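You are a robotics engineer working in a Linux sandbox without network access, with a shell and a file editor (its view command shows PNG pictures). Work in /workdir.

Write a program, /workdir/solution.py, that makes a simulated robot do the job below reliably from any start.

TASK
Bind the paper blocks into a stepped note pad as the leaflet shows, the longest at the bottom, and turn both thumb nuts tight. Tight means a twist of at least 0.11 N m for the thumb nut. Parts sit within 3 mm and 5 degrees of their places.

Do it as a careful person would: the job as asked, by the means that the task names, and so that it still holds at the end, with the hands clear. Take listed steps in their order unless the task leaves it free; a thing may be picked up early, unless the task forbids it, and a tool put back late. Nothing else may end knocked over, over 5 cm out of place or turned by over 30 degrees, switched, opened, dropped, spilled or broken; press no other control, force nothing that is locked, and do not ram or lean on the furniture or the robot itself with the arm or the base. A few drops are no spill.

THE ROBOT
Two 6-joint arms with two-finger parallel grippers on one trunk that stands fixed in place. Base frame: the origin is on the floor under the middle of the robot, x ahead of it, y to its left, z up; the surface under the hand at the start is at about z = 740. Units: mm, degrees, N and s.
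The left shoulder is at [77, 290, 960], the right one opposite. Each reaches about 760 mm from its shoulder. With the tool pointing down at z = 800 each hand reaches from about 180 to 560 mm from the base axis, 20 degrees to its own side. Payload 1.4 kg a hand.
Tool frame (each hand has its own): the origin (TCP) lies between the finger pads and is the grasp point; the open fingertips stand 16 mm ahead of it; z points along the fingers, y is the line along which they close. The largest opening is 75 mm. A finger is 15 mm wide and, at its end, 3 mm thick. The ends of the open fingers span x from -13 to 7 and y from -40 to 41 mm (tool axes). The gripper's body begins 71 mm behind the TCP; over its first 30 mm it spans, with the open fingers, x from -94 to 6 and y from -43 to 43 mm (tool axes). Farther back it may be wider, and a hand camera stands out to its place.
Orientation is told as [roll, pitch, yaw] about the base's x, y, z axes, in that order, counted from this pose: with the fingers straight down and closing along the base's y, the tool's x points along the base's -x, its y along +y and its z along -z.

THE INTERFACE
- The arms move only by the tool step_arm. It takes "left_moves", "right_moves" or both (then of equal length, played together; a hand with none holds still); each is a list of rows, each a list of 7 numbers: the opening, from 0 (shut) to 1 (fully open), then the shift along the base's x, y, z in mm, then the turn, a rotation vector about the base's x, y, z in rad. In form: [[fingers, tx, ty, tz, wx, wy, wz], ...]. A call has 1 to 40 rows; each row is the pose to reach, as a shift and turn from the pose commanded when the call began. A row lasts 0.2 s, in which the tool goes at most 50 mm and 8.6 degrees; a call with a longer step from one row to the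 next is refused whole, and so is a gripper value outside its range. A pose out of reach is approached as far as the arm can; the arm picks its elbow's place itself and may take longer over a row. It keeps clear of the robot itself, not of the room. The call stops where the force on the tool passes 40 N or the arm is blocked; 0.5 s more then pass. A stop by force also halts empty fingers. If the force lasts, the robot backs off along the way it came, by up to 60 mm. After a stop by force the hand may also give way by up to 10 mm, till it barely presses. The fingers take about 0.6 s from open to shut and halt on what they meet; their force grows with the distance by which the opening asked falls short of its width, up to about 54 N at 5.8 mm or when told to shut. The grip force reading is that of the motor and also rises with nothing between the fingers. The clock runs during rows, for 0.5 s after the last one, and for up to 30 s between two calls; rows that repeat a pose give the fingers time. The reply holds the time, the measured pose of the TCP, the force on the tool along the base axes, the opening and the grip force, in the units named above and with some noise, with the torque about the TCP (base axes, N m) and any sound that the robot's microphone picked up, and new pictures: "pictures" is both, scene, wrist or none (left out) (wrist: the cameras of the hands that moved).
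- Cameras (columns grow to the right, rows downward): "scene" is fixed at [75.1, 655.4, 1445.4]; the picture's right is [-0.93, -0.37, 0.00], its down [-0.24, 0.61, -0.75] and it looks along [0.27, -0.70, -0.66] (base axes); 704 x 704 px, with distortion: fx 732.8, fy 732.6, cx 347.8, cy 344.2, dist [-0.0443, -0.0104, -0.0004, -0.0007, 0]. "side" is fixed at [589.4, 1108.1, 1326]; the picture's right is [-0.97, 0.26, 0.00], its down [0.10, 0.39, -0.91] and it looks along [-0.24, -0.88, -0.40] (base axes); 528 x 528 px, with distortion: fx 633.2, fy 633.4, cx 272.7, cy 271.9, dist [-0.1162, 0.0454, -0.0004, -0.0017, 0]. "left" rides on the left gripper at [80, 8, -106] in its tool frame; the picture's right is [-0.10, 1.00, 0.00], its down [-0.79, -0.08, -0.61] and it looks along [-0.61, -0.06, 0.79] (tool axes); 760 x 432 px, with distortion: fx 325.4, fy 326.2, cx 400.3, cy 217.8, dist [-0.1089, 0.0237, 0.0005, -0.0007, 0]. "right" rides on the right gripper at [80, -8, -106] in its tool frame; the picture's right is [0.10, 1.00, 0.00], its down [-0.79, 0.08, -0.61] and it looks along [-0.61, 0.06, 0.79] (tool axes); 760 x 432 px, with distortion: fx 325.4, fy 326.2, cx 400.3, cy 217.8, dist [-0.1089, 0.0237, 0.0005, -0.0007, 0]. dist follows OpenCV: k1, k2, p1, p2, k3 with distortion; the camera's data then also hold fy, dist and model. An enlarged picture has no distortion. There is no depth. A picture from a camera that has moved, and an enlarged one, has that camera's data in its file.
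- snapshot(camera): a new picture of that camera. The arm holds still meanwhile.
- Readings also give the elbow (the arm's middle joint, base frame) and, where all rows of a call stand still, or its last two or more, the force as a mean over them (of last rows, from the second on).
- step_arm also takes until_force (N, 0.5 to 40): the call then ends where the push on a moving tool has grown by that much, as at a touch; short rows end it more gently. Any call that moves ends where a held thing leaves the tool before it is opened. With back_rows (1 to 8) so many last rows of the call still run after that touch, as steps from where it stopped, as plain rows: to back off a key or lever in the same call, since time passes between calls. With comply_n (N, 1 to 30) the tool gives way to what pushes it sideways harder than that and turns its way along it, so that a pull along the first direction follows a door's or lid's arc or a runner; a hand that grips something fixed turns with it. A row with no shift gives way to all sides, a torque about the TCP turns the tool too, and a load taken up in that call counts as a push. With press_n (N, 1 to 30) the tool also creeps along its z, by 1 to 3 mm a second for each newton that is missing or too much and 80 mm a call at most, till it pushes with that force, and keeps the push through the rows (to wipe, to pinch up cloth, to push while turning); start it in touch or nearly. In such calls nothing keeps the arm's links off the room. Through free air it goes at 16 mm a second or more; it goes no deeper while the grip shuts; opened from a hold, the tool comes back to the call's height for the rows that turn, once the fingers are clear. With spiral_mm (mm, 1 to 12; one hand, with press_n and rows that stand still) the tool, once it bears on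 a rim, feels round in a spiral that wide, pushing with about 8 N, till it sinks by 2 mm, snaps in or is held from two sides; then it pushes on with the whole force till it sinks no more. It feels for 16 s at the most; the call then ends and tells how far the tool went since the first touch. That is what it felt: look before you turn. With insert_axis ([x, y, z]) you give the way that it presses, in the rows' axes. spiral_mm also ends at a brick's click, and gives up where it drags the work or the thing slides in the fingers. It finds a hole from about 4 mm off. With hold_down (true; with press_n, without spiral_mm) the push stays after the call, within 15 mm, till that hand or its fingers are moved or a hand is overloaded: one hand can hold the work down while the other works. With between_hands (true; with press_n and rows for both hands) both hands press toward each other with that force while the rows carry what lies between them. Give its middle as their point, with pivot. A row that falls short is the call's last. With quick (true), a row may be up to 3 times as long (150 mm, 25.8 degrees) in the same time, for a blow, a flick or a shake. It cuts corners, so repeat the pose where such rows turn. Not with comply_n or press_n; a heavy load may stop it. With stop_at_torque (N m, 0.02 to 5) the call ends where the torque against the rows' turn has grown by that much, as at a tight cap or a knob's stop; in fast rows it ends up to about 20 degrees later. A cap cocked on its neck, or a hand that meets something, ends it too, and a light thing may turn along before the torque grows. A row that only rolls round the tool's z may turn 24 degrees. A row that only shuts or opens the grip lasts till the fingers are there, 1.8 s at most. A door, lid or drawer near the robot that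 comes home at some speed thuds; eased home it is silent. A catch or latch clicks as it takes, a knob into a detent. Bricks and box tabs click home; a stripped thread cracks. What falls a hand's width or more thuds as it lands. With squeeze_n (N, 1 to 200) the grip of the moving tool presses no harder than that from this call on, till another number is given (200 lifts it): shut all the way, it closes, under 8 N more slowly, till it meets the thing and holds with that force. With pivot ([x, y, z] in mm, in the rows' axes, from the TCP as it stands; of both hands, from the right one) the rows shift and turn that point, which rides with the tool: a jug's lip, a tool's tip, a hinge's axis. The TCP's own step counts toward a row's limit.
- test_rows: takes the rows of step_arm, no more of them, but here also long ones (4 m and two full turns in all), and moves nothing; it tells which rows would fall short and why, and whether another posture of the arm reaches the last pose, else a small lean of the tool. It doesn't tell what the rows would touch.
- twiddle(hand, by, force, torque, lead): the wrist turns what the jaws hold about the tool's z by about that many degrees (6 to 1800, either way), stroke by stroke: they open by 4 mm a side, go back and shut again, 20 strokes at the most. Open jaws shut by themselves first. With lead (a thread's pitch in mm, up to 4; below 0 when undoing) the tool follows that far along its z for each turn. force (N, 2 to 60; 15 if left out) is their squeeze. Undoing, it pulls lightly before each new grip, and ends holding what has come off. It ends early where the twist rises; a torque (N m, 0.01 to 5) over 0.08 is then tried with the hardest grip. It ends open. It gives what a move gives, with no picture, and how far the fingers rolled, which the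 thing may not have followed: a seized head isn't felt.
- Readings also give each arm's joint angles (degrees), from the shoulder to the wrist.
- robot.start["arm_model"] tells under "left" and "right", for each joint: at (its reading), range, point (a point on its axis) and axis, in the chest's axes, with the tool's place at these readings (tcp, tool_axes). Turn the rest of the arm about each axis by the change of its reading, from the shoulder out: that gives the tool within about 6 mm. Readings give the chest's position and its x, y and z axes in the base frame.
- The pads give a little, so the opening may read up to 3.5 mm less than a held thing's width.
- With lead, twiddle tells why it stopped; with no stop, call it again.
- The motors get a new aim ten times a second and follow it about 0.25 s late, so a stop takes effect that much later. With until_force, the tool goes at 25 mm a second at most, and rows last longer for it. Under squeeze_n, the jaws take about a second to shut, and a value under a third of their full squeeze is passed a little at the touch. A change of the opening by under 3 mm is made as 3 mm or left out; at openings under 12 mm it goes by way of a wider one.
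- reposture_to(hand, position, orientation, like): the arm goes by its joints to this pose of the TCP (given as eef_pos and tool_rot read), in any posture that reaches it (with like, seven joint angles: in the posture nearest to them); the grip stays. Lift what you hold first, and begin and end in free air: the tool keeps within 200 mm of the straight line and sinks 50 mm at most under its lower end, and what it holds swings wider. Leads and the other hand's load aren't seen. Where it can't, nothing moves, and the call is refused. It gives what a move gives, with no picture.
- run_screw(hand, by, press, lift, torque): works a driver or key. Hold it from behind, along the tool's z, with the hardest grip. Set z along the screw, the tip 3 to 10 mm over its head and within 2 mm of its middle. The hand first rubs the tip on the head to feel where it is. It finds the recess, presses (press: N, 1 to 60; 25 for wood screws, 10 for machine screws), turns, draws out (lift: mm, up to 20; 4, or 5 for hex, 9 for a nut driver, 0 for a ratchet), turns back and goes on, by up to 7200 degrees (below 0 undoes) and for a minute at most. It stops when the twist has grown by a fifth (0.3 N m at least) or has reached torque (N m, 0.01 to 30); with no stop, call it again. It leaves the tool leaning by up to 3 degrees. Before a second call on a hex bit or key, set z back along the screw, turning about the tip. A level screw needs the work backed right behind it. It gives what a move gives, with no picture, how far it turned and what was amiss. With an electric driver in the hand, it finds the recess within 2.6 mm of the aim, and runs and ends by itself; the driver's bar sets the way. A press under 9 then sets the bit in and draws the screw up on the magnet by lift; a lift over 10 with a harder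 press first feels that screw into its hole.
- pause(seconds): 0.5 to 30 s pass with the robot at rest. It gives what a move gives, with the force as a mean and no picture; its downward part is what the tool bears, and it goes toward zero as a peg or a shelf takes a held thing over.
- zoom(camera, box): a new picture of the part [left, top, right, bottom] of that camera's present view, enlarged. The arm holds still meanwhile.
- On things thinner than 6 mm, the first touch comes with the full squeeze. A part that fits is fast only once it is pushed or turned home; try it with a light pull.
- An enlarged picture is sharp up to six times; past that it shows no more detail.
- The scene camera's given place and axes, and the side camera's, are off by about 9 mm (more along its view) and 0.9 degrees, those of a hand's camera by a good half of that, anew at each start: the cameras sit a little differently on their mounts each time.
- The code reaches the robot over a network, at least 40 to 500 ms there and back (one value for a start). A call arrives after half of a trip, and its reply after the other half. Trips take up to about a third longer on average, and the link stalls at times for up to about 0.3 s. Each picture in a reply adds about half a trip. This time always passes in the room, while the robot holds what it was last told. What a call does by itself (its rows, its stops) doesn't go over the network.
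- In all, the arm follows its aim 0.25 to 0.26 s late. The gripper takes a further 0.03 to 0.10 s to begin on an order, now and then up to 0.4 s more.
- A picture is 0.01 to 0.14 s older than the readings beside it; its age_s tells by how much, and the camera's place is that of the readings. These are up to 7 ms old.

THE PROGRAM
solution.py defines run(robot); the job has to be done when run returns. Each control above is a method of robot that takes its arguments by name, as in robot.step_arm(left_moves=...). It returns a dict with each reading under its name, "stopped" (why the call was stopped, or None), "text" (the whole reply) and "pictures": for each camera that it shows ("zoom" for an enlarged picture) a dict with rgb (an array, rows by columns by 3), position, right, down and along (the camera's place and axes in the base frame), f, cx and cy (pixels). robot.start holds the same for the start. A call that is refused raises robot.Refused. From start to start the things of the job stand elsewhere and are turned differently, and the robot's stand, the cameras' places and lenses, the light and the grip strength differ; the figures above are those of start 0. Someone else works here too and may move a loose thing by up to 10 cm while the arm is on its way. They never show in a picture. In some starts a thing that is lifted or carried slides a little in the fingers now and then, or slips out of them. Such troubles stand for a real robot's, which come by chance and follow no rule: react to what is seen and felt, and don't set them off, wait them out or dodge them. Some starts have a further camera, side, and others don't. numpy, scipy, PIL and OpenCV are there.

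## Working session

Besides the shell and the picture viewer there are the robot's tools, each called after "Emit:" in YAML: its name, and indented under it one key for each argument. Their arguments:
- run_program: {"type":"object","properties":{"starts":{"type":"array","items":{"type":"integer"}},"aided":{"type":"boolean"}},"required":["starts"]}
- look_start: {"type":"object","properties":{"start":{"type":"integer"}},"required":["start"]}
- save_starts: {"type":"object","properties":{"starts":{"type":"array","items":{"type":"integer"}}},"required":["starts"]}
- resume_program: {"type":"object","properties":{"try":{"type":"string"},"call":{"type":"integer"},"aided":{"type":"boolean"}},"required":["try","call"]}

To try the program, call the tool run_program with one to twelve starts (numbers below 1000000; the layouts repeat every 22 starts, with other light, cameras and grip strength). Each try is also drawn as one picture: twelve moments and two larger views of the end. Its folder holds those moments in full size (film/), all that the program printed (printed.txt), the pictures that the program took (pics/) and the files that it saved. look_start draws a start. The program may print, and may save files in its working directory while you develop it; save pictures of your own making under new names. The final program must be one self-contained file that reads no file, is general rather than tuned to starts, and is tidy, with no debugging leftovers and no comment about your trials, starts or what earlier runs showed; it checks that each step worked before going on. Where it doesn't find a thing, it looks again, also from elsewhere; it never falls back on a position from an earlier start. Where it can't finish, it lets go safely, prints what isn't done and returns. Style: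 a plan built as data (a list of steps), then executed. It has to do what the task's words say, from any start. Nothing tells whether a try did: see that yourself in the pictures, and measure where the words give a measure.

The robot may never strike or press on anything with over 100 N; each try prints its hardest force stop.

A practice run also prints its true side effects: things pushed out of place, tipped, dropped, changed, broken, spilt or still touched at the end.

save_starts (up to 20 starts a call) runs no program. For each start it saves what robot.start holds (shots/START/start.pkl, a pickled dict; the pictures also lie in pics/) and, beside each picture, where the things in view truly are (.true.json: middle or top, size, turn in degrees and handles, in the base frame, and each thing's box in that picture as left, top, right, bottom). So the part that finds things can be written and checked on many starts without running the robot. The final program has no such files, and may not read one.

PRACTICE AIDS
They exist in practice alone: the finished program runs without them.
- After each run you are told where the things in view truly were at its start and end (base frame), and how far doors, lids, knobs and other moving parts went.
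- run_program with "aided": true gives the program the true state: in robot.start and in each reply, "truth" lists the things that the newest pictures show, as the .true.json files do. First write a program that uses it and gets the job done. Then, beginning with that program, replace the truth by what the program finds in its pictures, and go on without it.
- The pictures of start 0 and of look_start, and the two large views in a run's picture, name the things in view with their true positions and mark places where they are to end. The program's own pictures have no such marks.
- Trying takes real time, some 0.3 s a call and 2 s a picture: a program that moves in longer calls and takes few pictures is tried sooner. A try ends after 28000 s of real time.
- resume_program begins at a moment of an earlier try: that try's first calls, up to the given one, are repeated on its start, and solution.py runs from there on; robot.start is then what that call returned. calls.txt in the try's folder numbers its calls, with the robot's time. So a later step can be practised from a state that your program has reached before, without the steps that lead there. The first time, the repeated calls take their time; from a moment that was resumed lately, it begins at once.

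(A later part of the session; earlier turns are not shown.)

View /workdir/pics/m_scene_0.png

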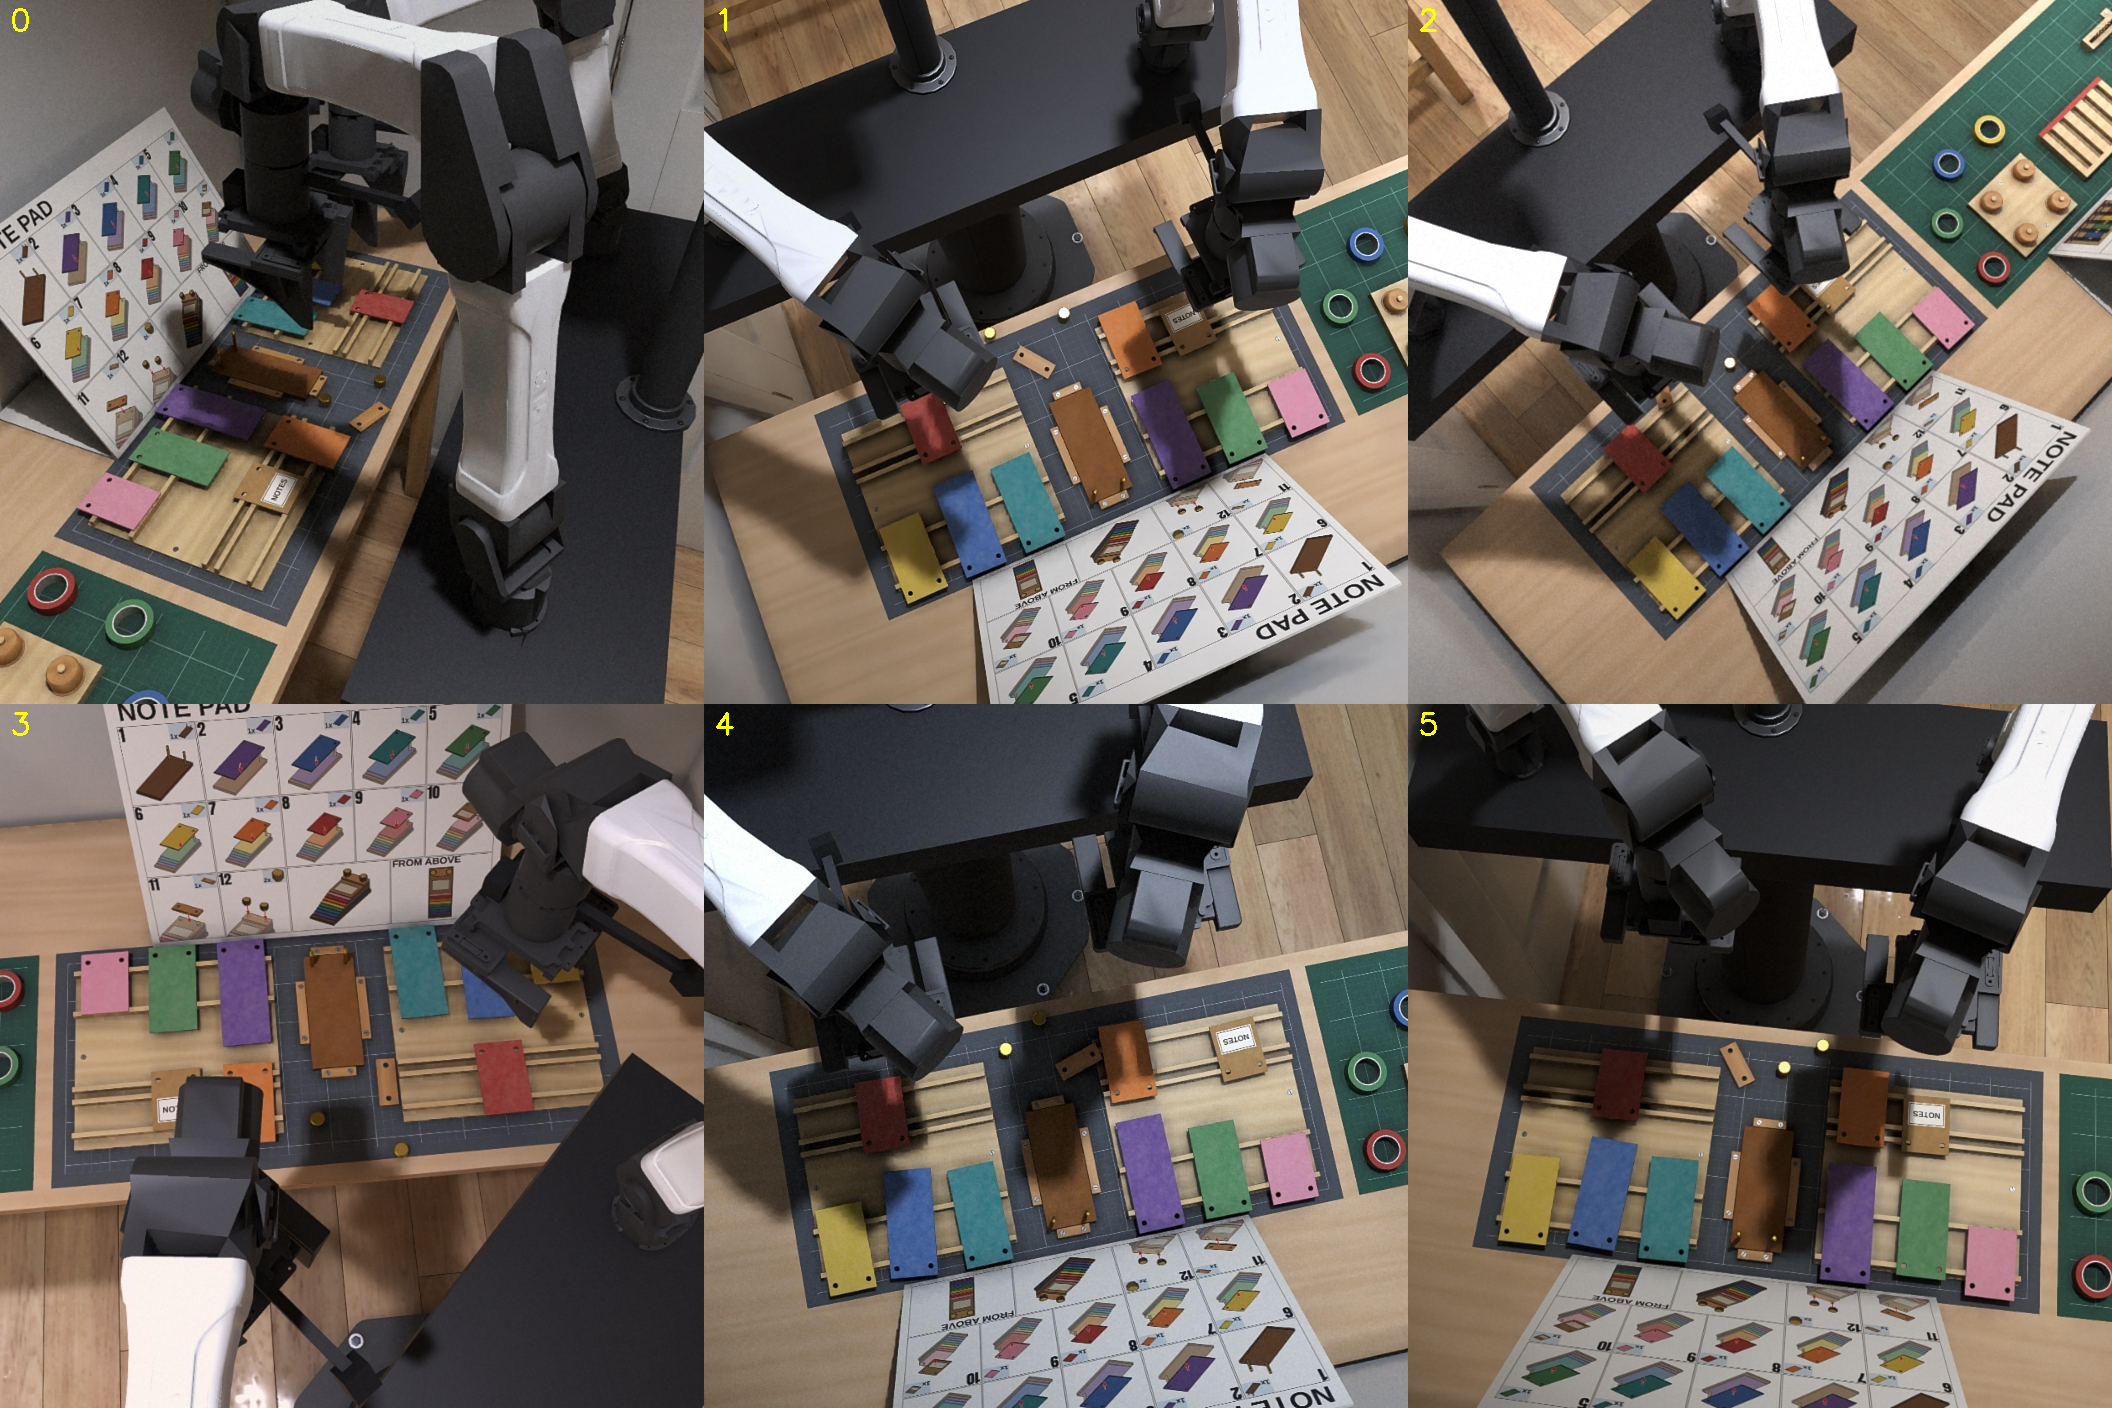

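View /workdir/pics/m_right_1.png

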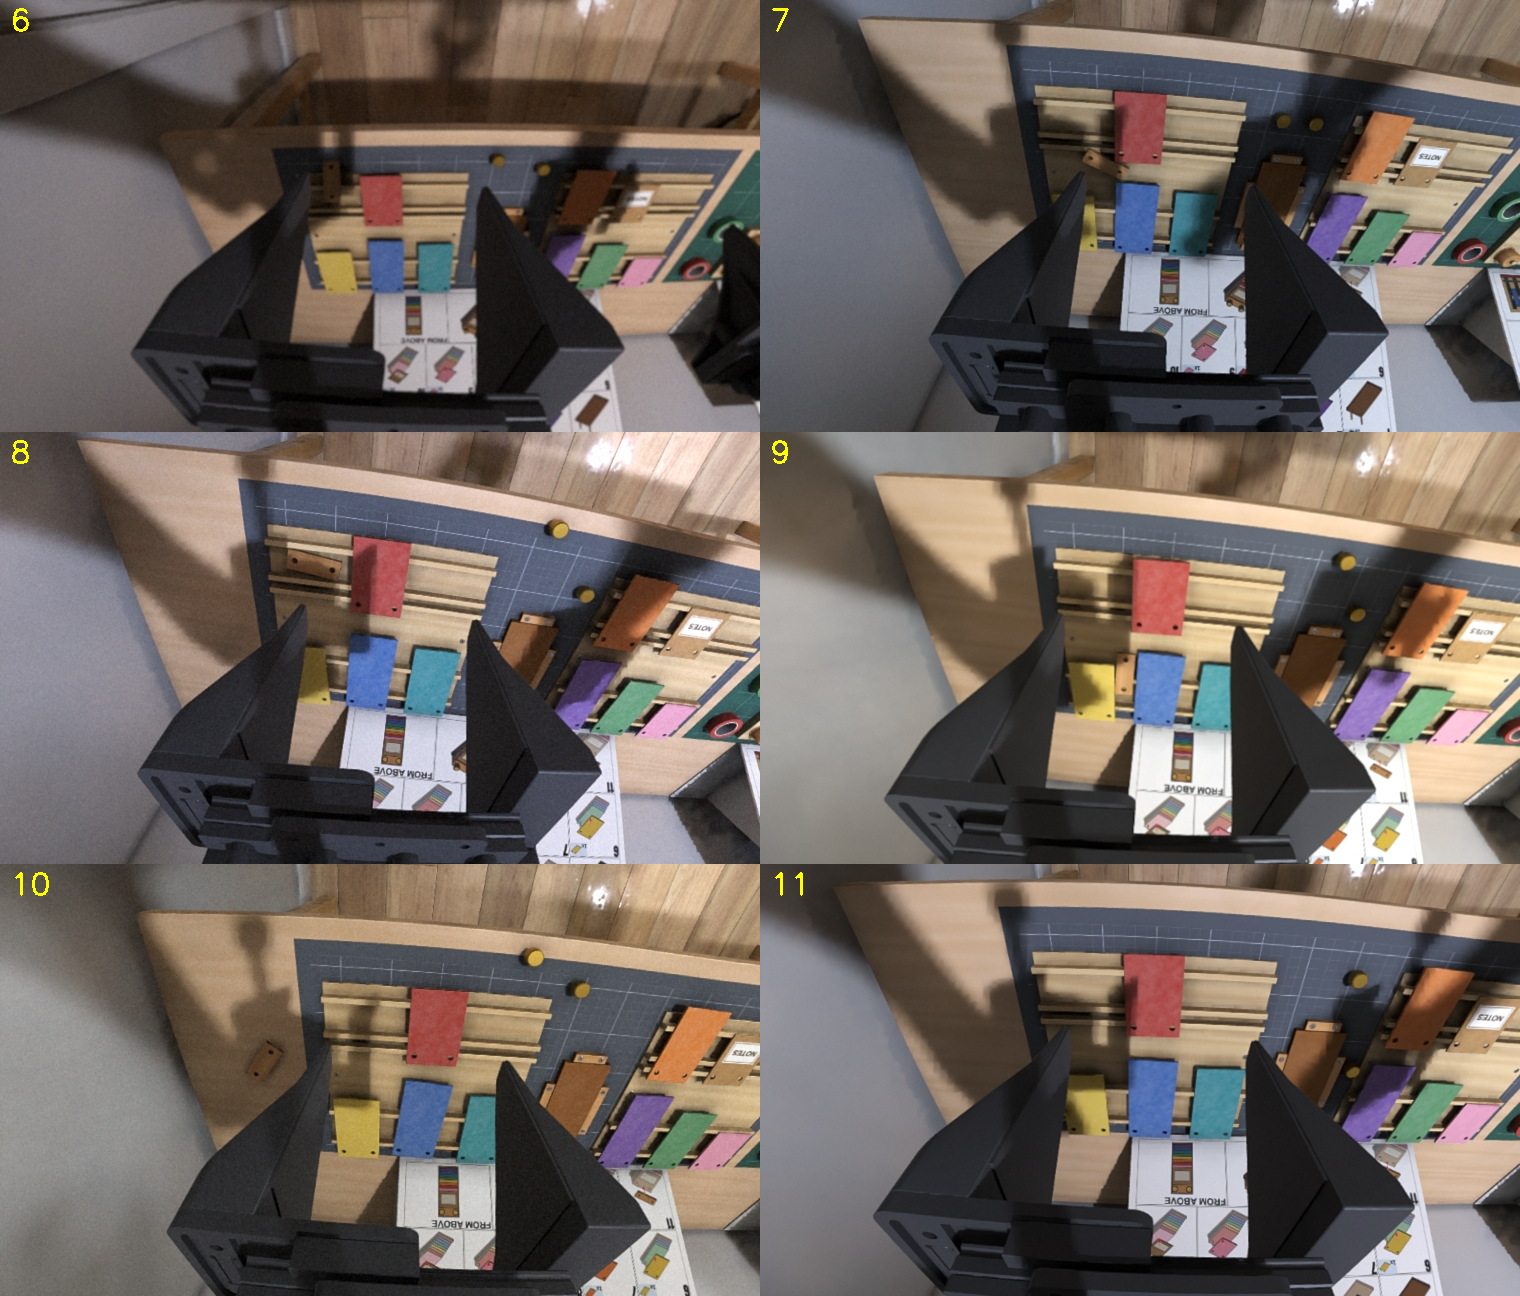

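View /workdir/pics/m_scene_1.png

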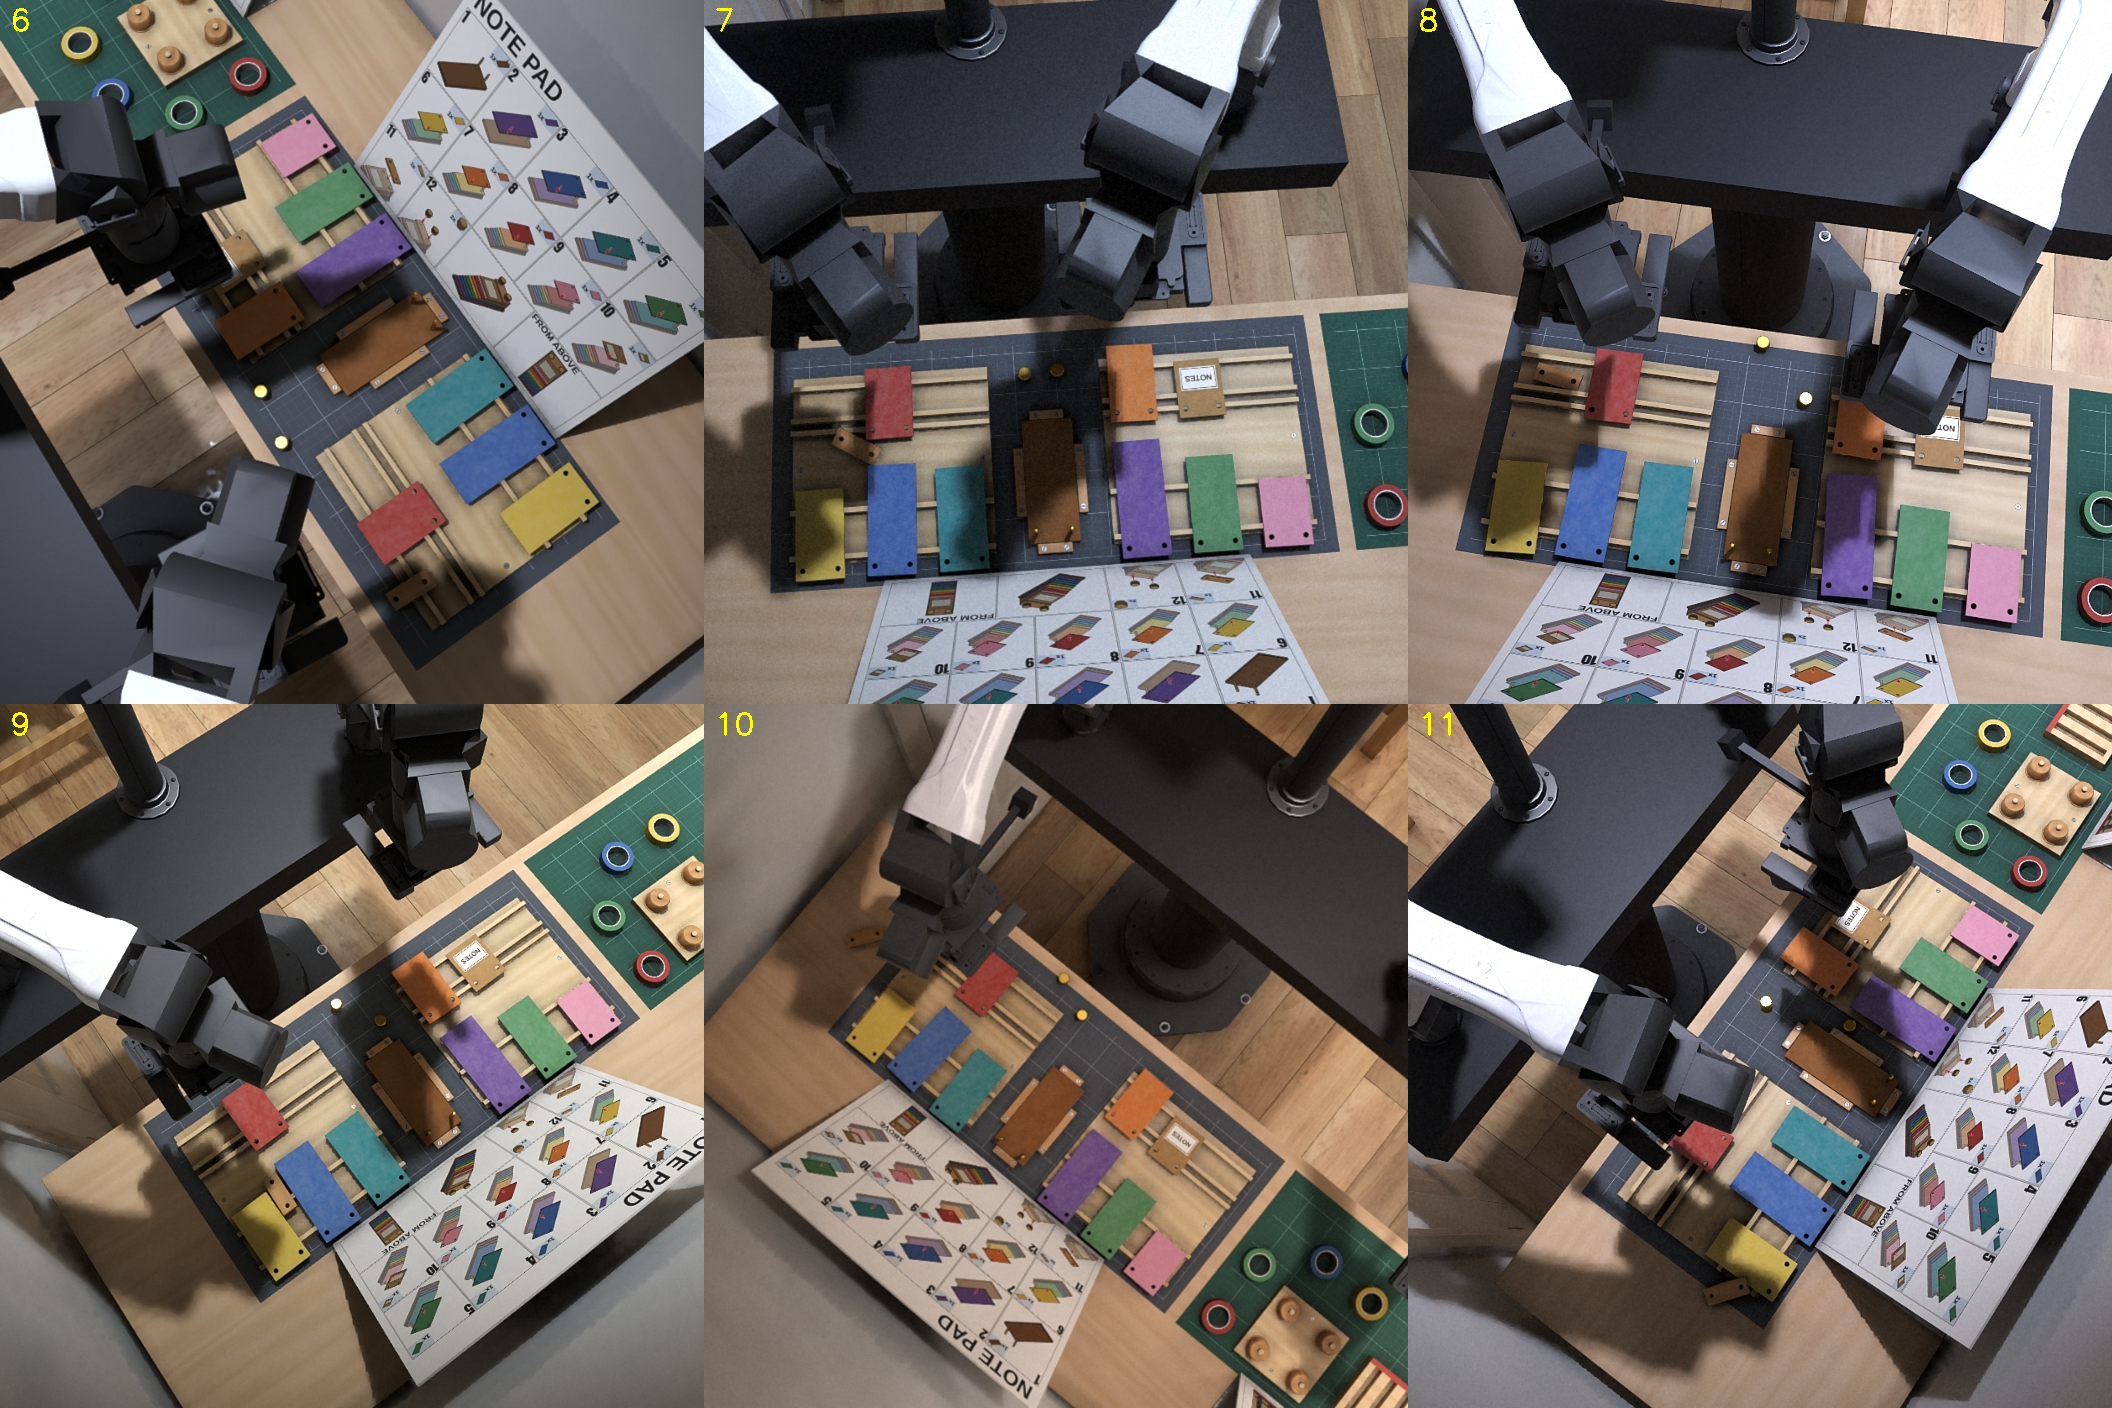

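View /workdir/pics/m_scene_2.png

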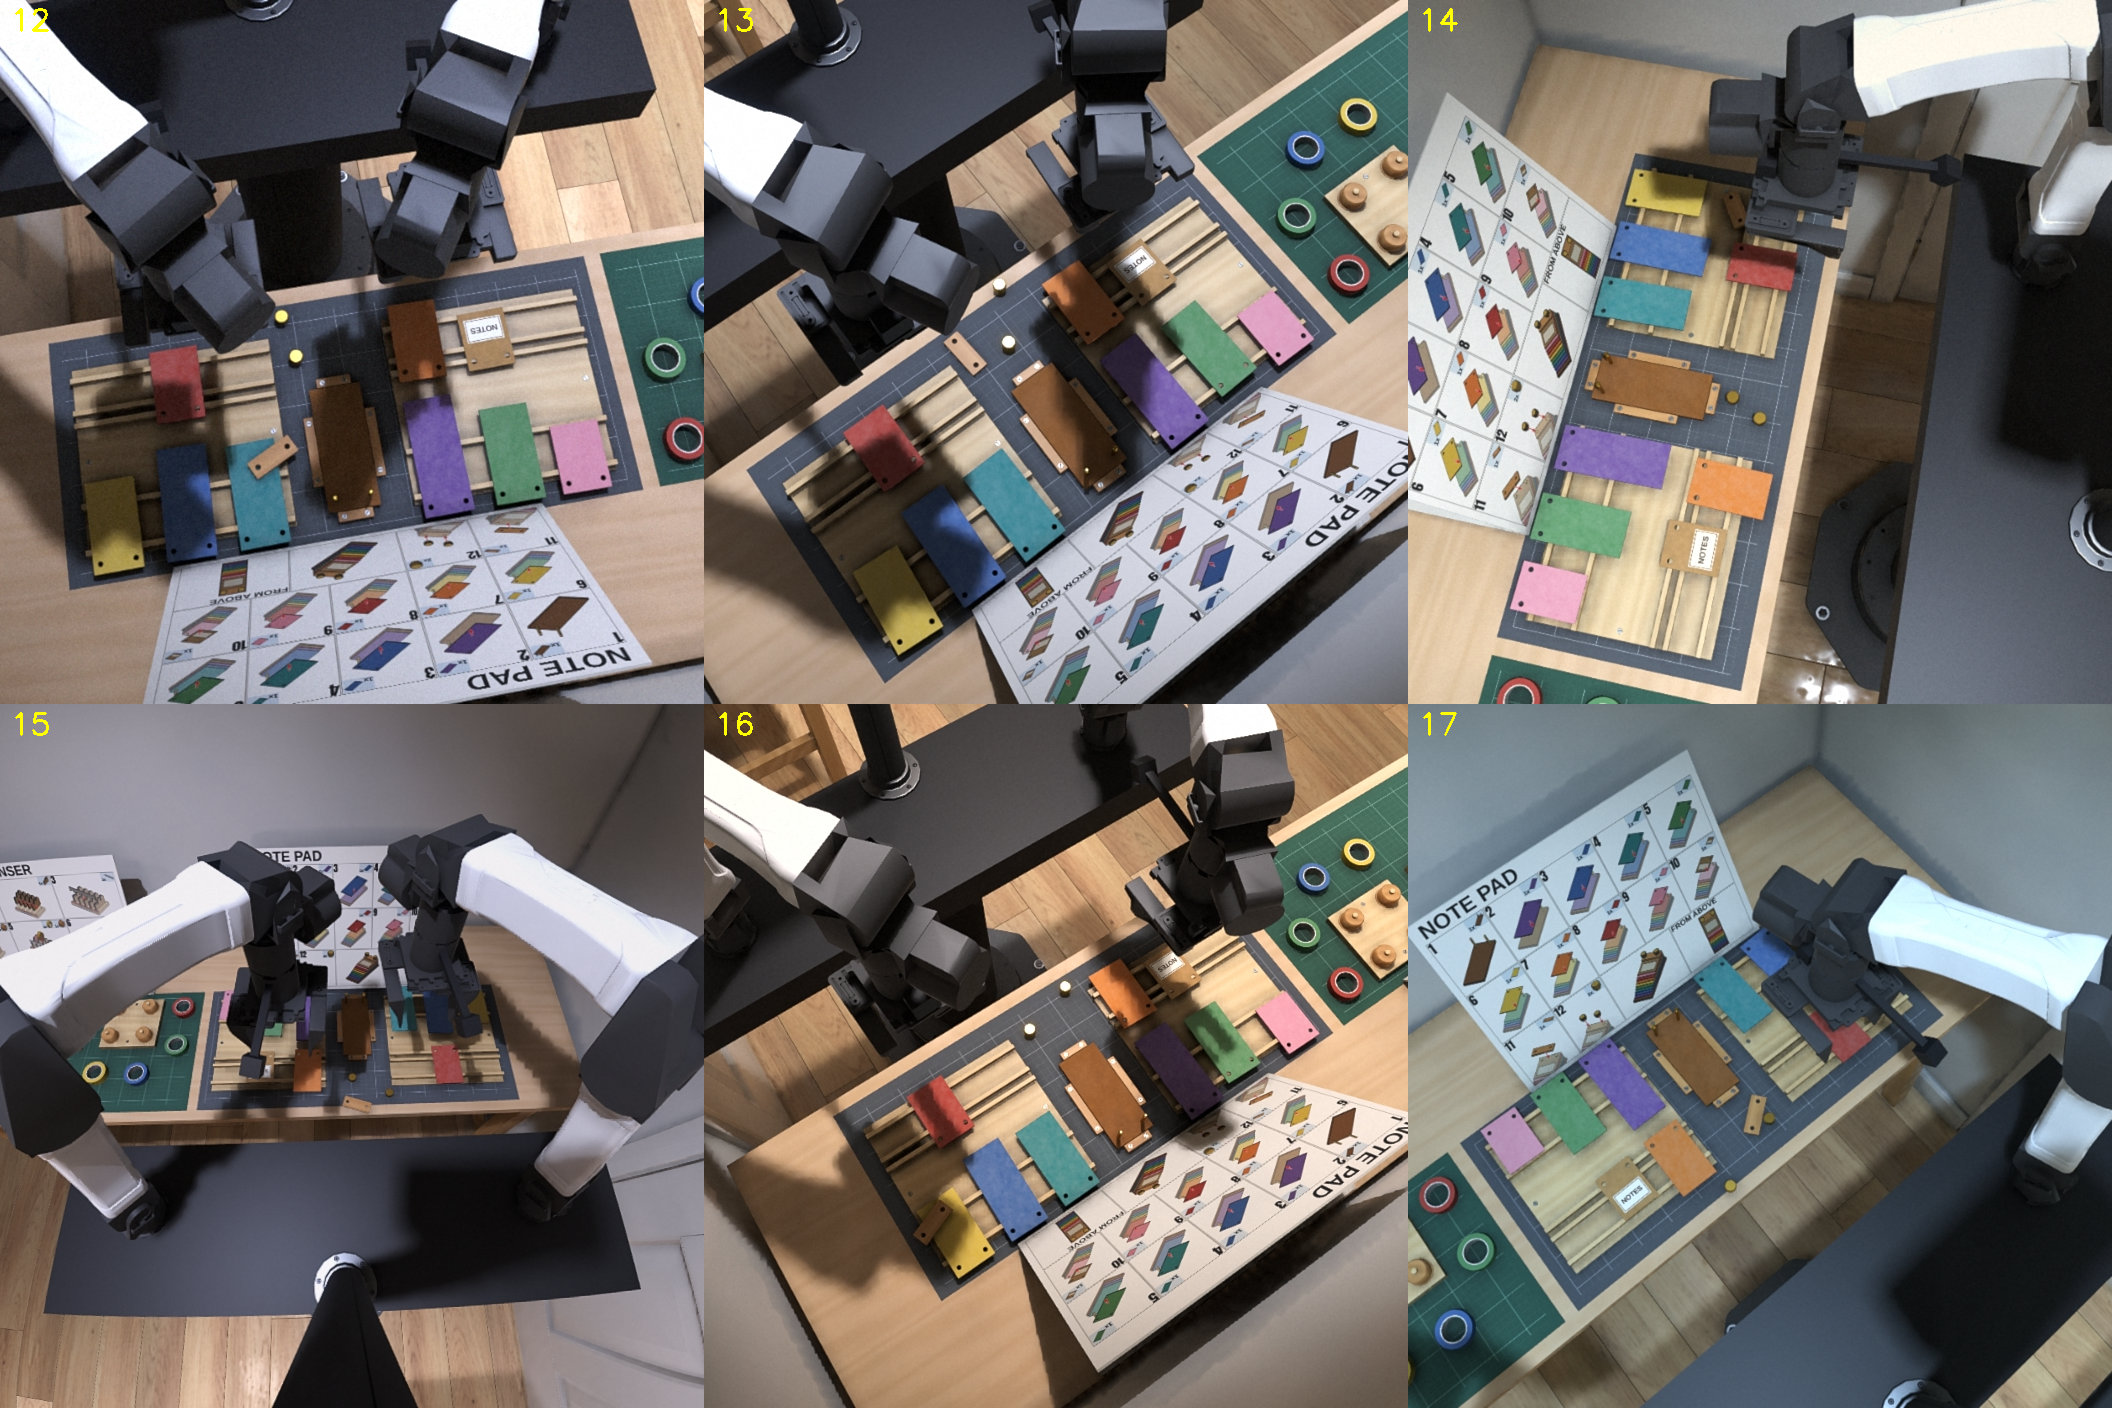

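View /workdir/pics/m_scene_3.png

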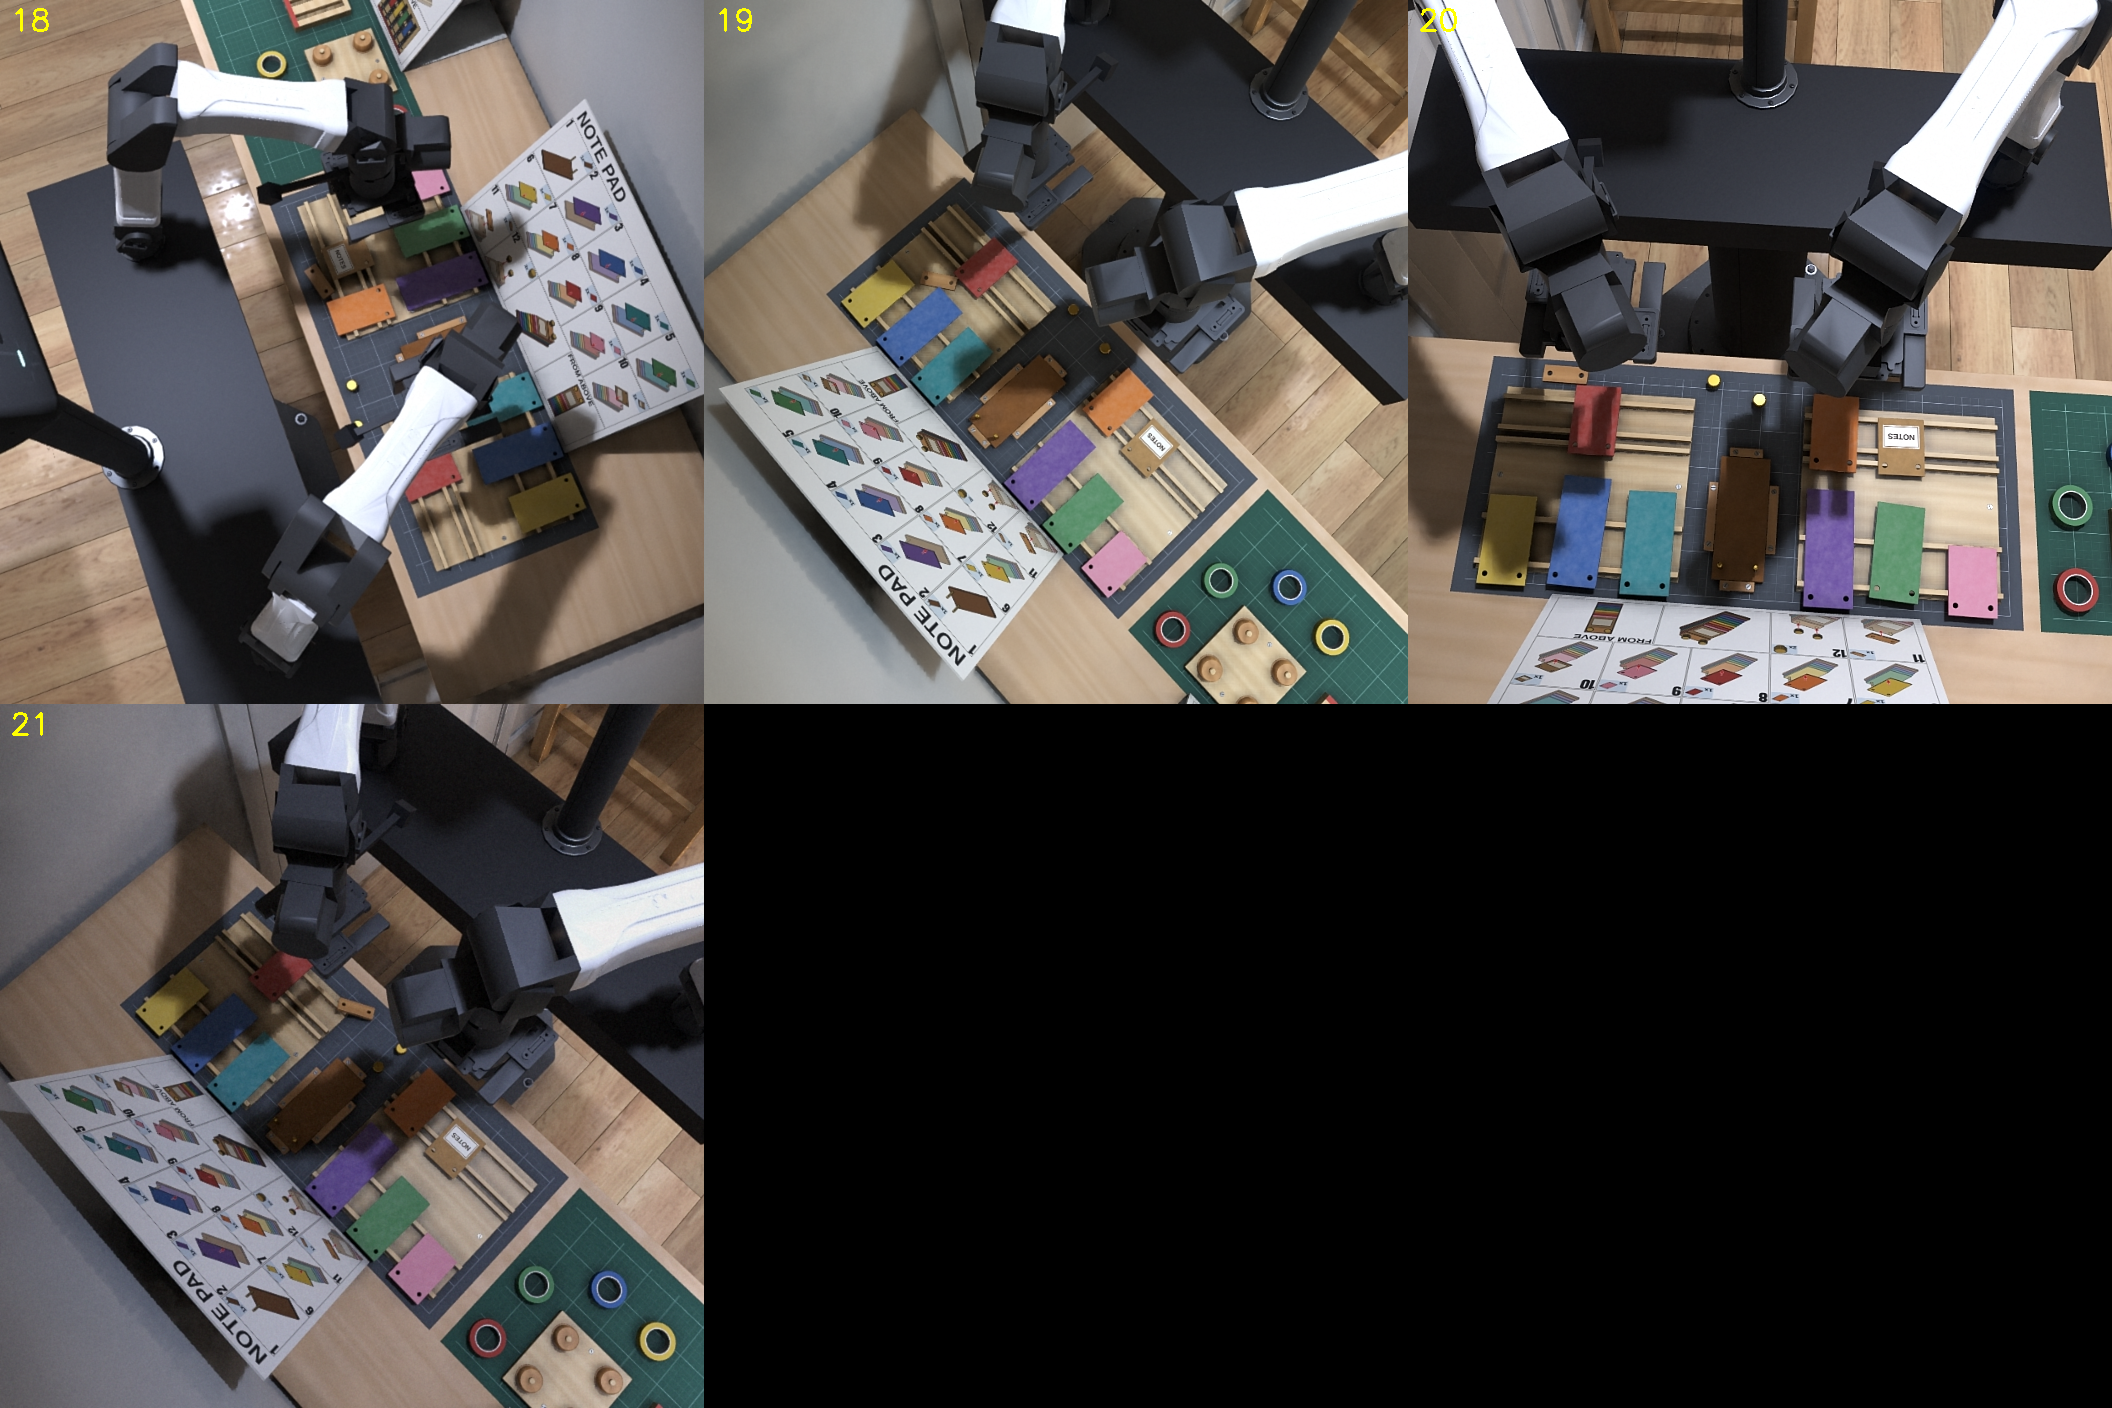

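```bash
cd /workdir; cat > solution.py <<'E'
import numpy as np
def run(robot):
    print(robot.start.keys())
    print(robot.start.get('truth'))
    for cam,box in [('scene',[100,0,520,250]),('scene',[130,130,330,250]),('scene',[280,130,500,250]),('scene',[280,225,400,345]),('scene',[290,340,430,470]),('scene',[60,230,290,460]),('side',[100,100,450,450])]:
        r=robot.zoom(camera=cam,box=box)
        p=r['pictures']['zoom']
        print({k:(v.shape if k=='rgb' else v) for k,v in p.items()})
        print(r['text'])
E
```

```text
(no output)
```

Emit:
run_program:
  starts: [3]
  aided: true

```text
start 3: the program ran to its end; ended at 2 s after 7 calls; force stops 0; side effects: none; picture: runs/004_start3/film.png
truly, at the start (base frame, mm): purple paper block middle [555.0, -253.0, 755.0], turned -134.0 degrees; blue paper block middle [354.0, -460.0, 755.0], turned -136.0 degrees; teal paper block middle [414.0, -406.0, 755.0], turned -134.0 degrees; green paper block middle [623.0, -203.0, 755.0], turned -136.0 degrees; yellow paper block middle [314.0, -537.0, 755.0], turned -134.0 degrees; orange paper block middle [460.0, -156.0, 755.0], turned -136.0 degrees; red paper block middle [257.0, -364.0, 755.0], turned -134.0 degrees; pink paper block middle [689.0, -156.0, 755.0], turned -135.0 degrees; front cover middle [525.0, -107.0, 755.0], turned -134.0 degrees; binding bar middle [357.0, -278.0, 742.0], turned 134.0 degrees; thumb nut middle [389.0, -191.0, 747.0], turned 49.0 degrees; thumb nut middle [294.0, -224.0, 747.0], turned -163.0 degrees; back board middle [462.0, -306.0, 763.0], turned -135.0 degrees; leaflet middle [602.0, -446.0, 873.0], turned -135.0 degrees
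truly, at the end (base frame, mm): purple paper block middle [555.0, -253.0, 755.0], turned -134.0 degrees; blue paper block middle [354.0, -460.0, 755.0], turned -136.0 degrees; teal paper block middle [414.0, -406.0, 755.0], turned -134.0 degrees; green paper block middle [623.0, -203.0, 755.0], turned -136.0 degrees; yellow paper block middle [314.0, -537.0, 755.0], turned -134.0 degrees; orange paper block middle [460.0, -156.0, 755.0], turned -136.0 degrees; red paper block middle [257.0, -364.0, 755.0], turned -134.0 degrees; pink paper block middle [689.0, -156.0, 755.0], turned -135.0 degrees; front cover middle [525.0, -107.0, 755.0], turned -134.0 degrees; binding bar middle [357.0, -278.0, 742.0], turned 134.0 degrees; thumb nut middle [389.0, -191.0, 747.0], turned 49.0 degrees; thumb nut middle [294.0, -224.0, 747.0], turned -163.0 degrees; back board middle [462.0, -306.0, 763.0], turned -135.0 degrees; leaflet middle [602.0, -446.0, 873.0], turned -135.0 degrees
0, 747.0], 'size': [16.0, 16.0, 15.0], 'yaw': -163.0, 'tilt': 0, 'foot_top_z': [740.0, 755.0]}, {'name': 'back board', 'centre': [462.0, -306.0, 763.0], 'size': [60.0, 144.0, 46.0], 'yaw': -135.0, 'tilt': 0, 'foot_top_z': [740.0, 786.0]}, {'name': 'leaflet', 'centre': [602.0, -446.0, 873.0], 'size': [420.0, 193.0, 265.0], 'yaw': -135.0, 'tilt': 0, 'foot_top_z': [740.0, 1005.0]}]
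{'position': array([ 199.9,   -2.9, 1708. ]), 'right': array([-0.7811, -0.6244,  0.    ]), 'down': array([-0.587 ,  0.7343, -0.3409]), 'along': array([ 0.2129, -0.2663, -0.9401]), 'f': 1467.8, 'cx': 415.3, 'cy': 608.9, 'age_s': 0.084, 'rgb': (704, 704, 3)}
1.66 times; it has an f, cx and cy of its own
{'position': array([ 199.9,   -2.9, 1708. ]), 'right': array([-0.7811, -0.6244,  0.    ]), 'down': array([-0.587 ,  0.7343, -0.3409]), 'along': array([ 0.2129, -0.2663, -0.9401]), 'f': 3096.5, 'cx': 766.1, 'cy': 894.0, 'age_s': 0.067, 'rgb': (704, 704, 3)}
3.50 times; it has an f, cx and cy of its own
{'position': array([ 199.9,   -2.9, 1708. ]), 'right': array([-0.7811, -0.6244,  0.    ]), 'down': array([-0.587 ,  0.7343, -0.3409]), 'along': array([ 0.2129, -0.2663, -0.9401]), 'f': 2818.2, 'cx': 216.5, 'cy': 845.0, 'age_s': 0.117, 'rgb': (704, 704, 3)}
3.19 times; it has an f, cx and cy of its own
{'position': array([ 199.9,   -2.9, 1708. ]), 'right': array([-0.7811, -0.6244,  0.    ]), 'down': array([-0.587 ,  0.7343, -0.3409]), 'along': array([ 0.2129, -0.2663, -0.9401]), 'f': 5180.8, 'cx': 397.6, 'cy': 699.0, 'age_s': 0.09, 'rgb': (704, 704, 3)}
5.86 times; it has an f, cx and cy of its own
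{'position': array([ 199.9,   -2.9, 1708. ]), 'right': array([-0.7811, -0.6244,  0.    ]), 'down': array([-0.587 ,  0.7343, -0.3409]), 'along': array([ 0.2129, -0.2663, -0.9401]), 'f': 4438.5, 'cx': 290.4, 'cy': 46.0, 'age_s': 0.073, 'rgb': (704, 704, 3)}
5.02 times; it has an f, cx and cy of its own
{'position': array([ 199.9,   -2.9, 1708. ]), 'right': array([-0.7811, -0.6244,  0.    ]), 'down': array([-0.587 ,  0.7343, -0.3409]), 'along': array([ 0.2129, -0.2663, -0.9401]), 'f': 2689.3, 'cx': 879.7, 'cy': 349.3, 'age_s': 0.113, 'rgb': (704, 704, 3)}
3.04 times; it has an f, cx and cy of its own
{'position': array([ 704.7,  539.6, 1038.9]), 'right': array([-0.95  ,  0.3122,  0.    ]), 'down': array([ 0.0543,  0.1652, -0.9848]), 'along': array([-0.3074, -0.9355, -0.1739]), 'f': 777.9, 'cx': 259.7, 'cy': 259.0, 'age_s': 0.112, 'rgb': (528, 528, 3)}
1.47 times; it has an f, cx and cy of its own
```

```bash
cd /workdir; ls -R runs/004_start3; cat runs/004_start3/calls.txt; head -c 600 runs/004_start3/printed.txt; python3 - <<'E'
import cv2,glob,numpy as np
fs=sorted(glob.glob('runs/004_start3/pics/*zoom*.png'))
ims=[cv2.resize(cv2.imread(f),(704,704)) for f in fs]
cv2.imwrite('pics/z.png',np.vstack([np.hstack(ims[:3]),np.hstack(ims[3:6])]))
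E
```

```text
runs/004_start3:
calls.txt
film
film.png
pics
printed.txt
solution.py

runs/004_start3/film:
00_0s.png
01_0s.png
02_0s.png
03_0s.png
04_0s.png
05_0s.png
06_2s.png
07_2s.png
08_2s.png
09_2s.png
10_2s.png
11_2s.png

runs/004_start3/pics:
000_left.json
000_left.png
000_right.json
000_right.png
000_scene.json
000_scene.png
000_side.json
000_side.png
001_zoom.json
001_zoom.png
002_zoom.json
002_zoom.png
003_zoom.json
003_zoom.png
004_zoom.json
004_zoom.png
005_zoom.json
005_zoom.png
006_zoom.json
006_zoom.png
007_zoom.json
007_zoom.png
1 0.1 s zoom
2 0.4 s zoom
3 0.7 s zoom
4 0.9 s zoom
5 1.1 s zoom
6 1.4 s zoom
7 1.6 s zoom
dict_keys(['stopped', 'text', 'time', 'left_eef_pos', 'left_tool_rot', 'left_wrist_force', 'left_torque', 'left_opening', 'left_finger_force', 'left_joint angles', 'left_elbow', 'right_eef_pos', 'right_tool_rot', 'right_wrist_force', 'right_torque', 'right_opening', 'right_finger_force', 'right_joint angles', 'right_elbow', 'chest position', 'chest axes', 'truth', 'pictures', 'arm_model'])
[{'name': 'purple paper block', 'centre': [555.0, -253.0, 755.0], 'size': [56.0, 134.0, 3.0], 'yaw': -134.0, 'tilt': 0, 'foot_top_z': [754.0, 757.0]}, {'name': 'blue paper block', 'centre': [354.0, -460.0, 7
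```

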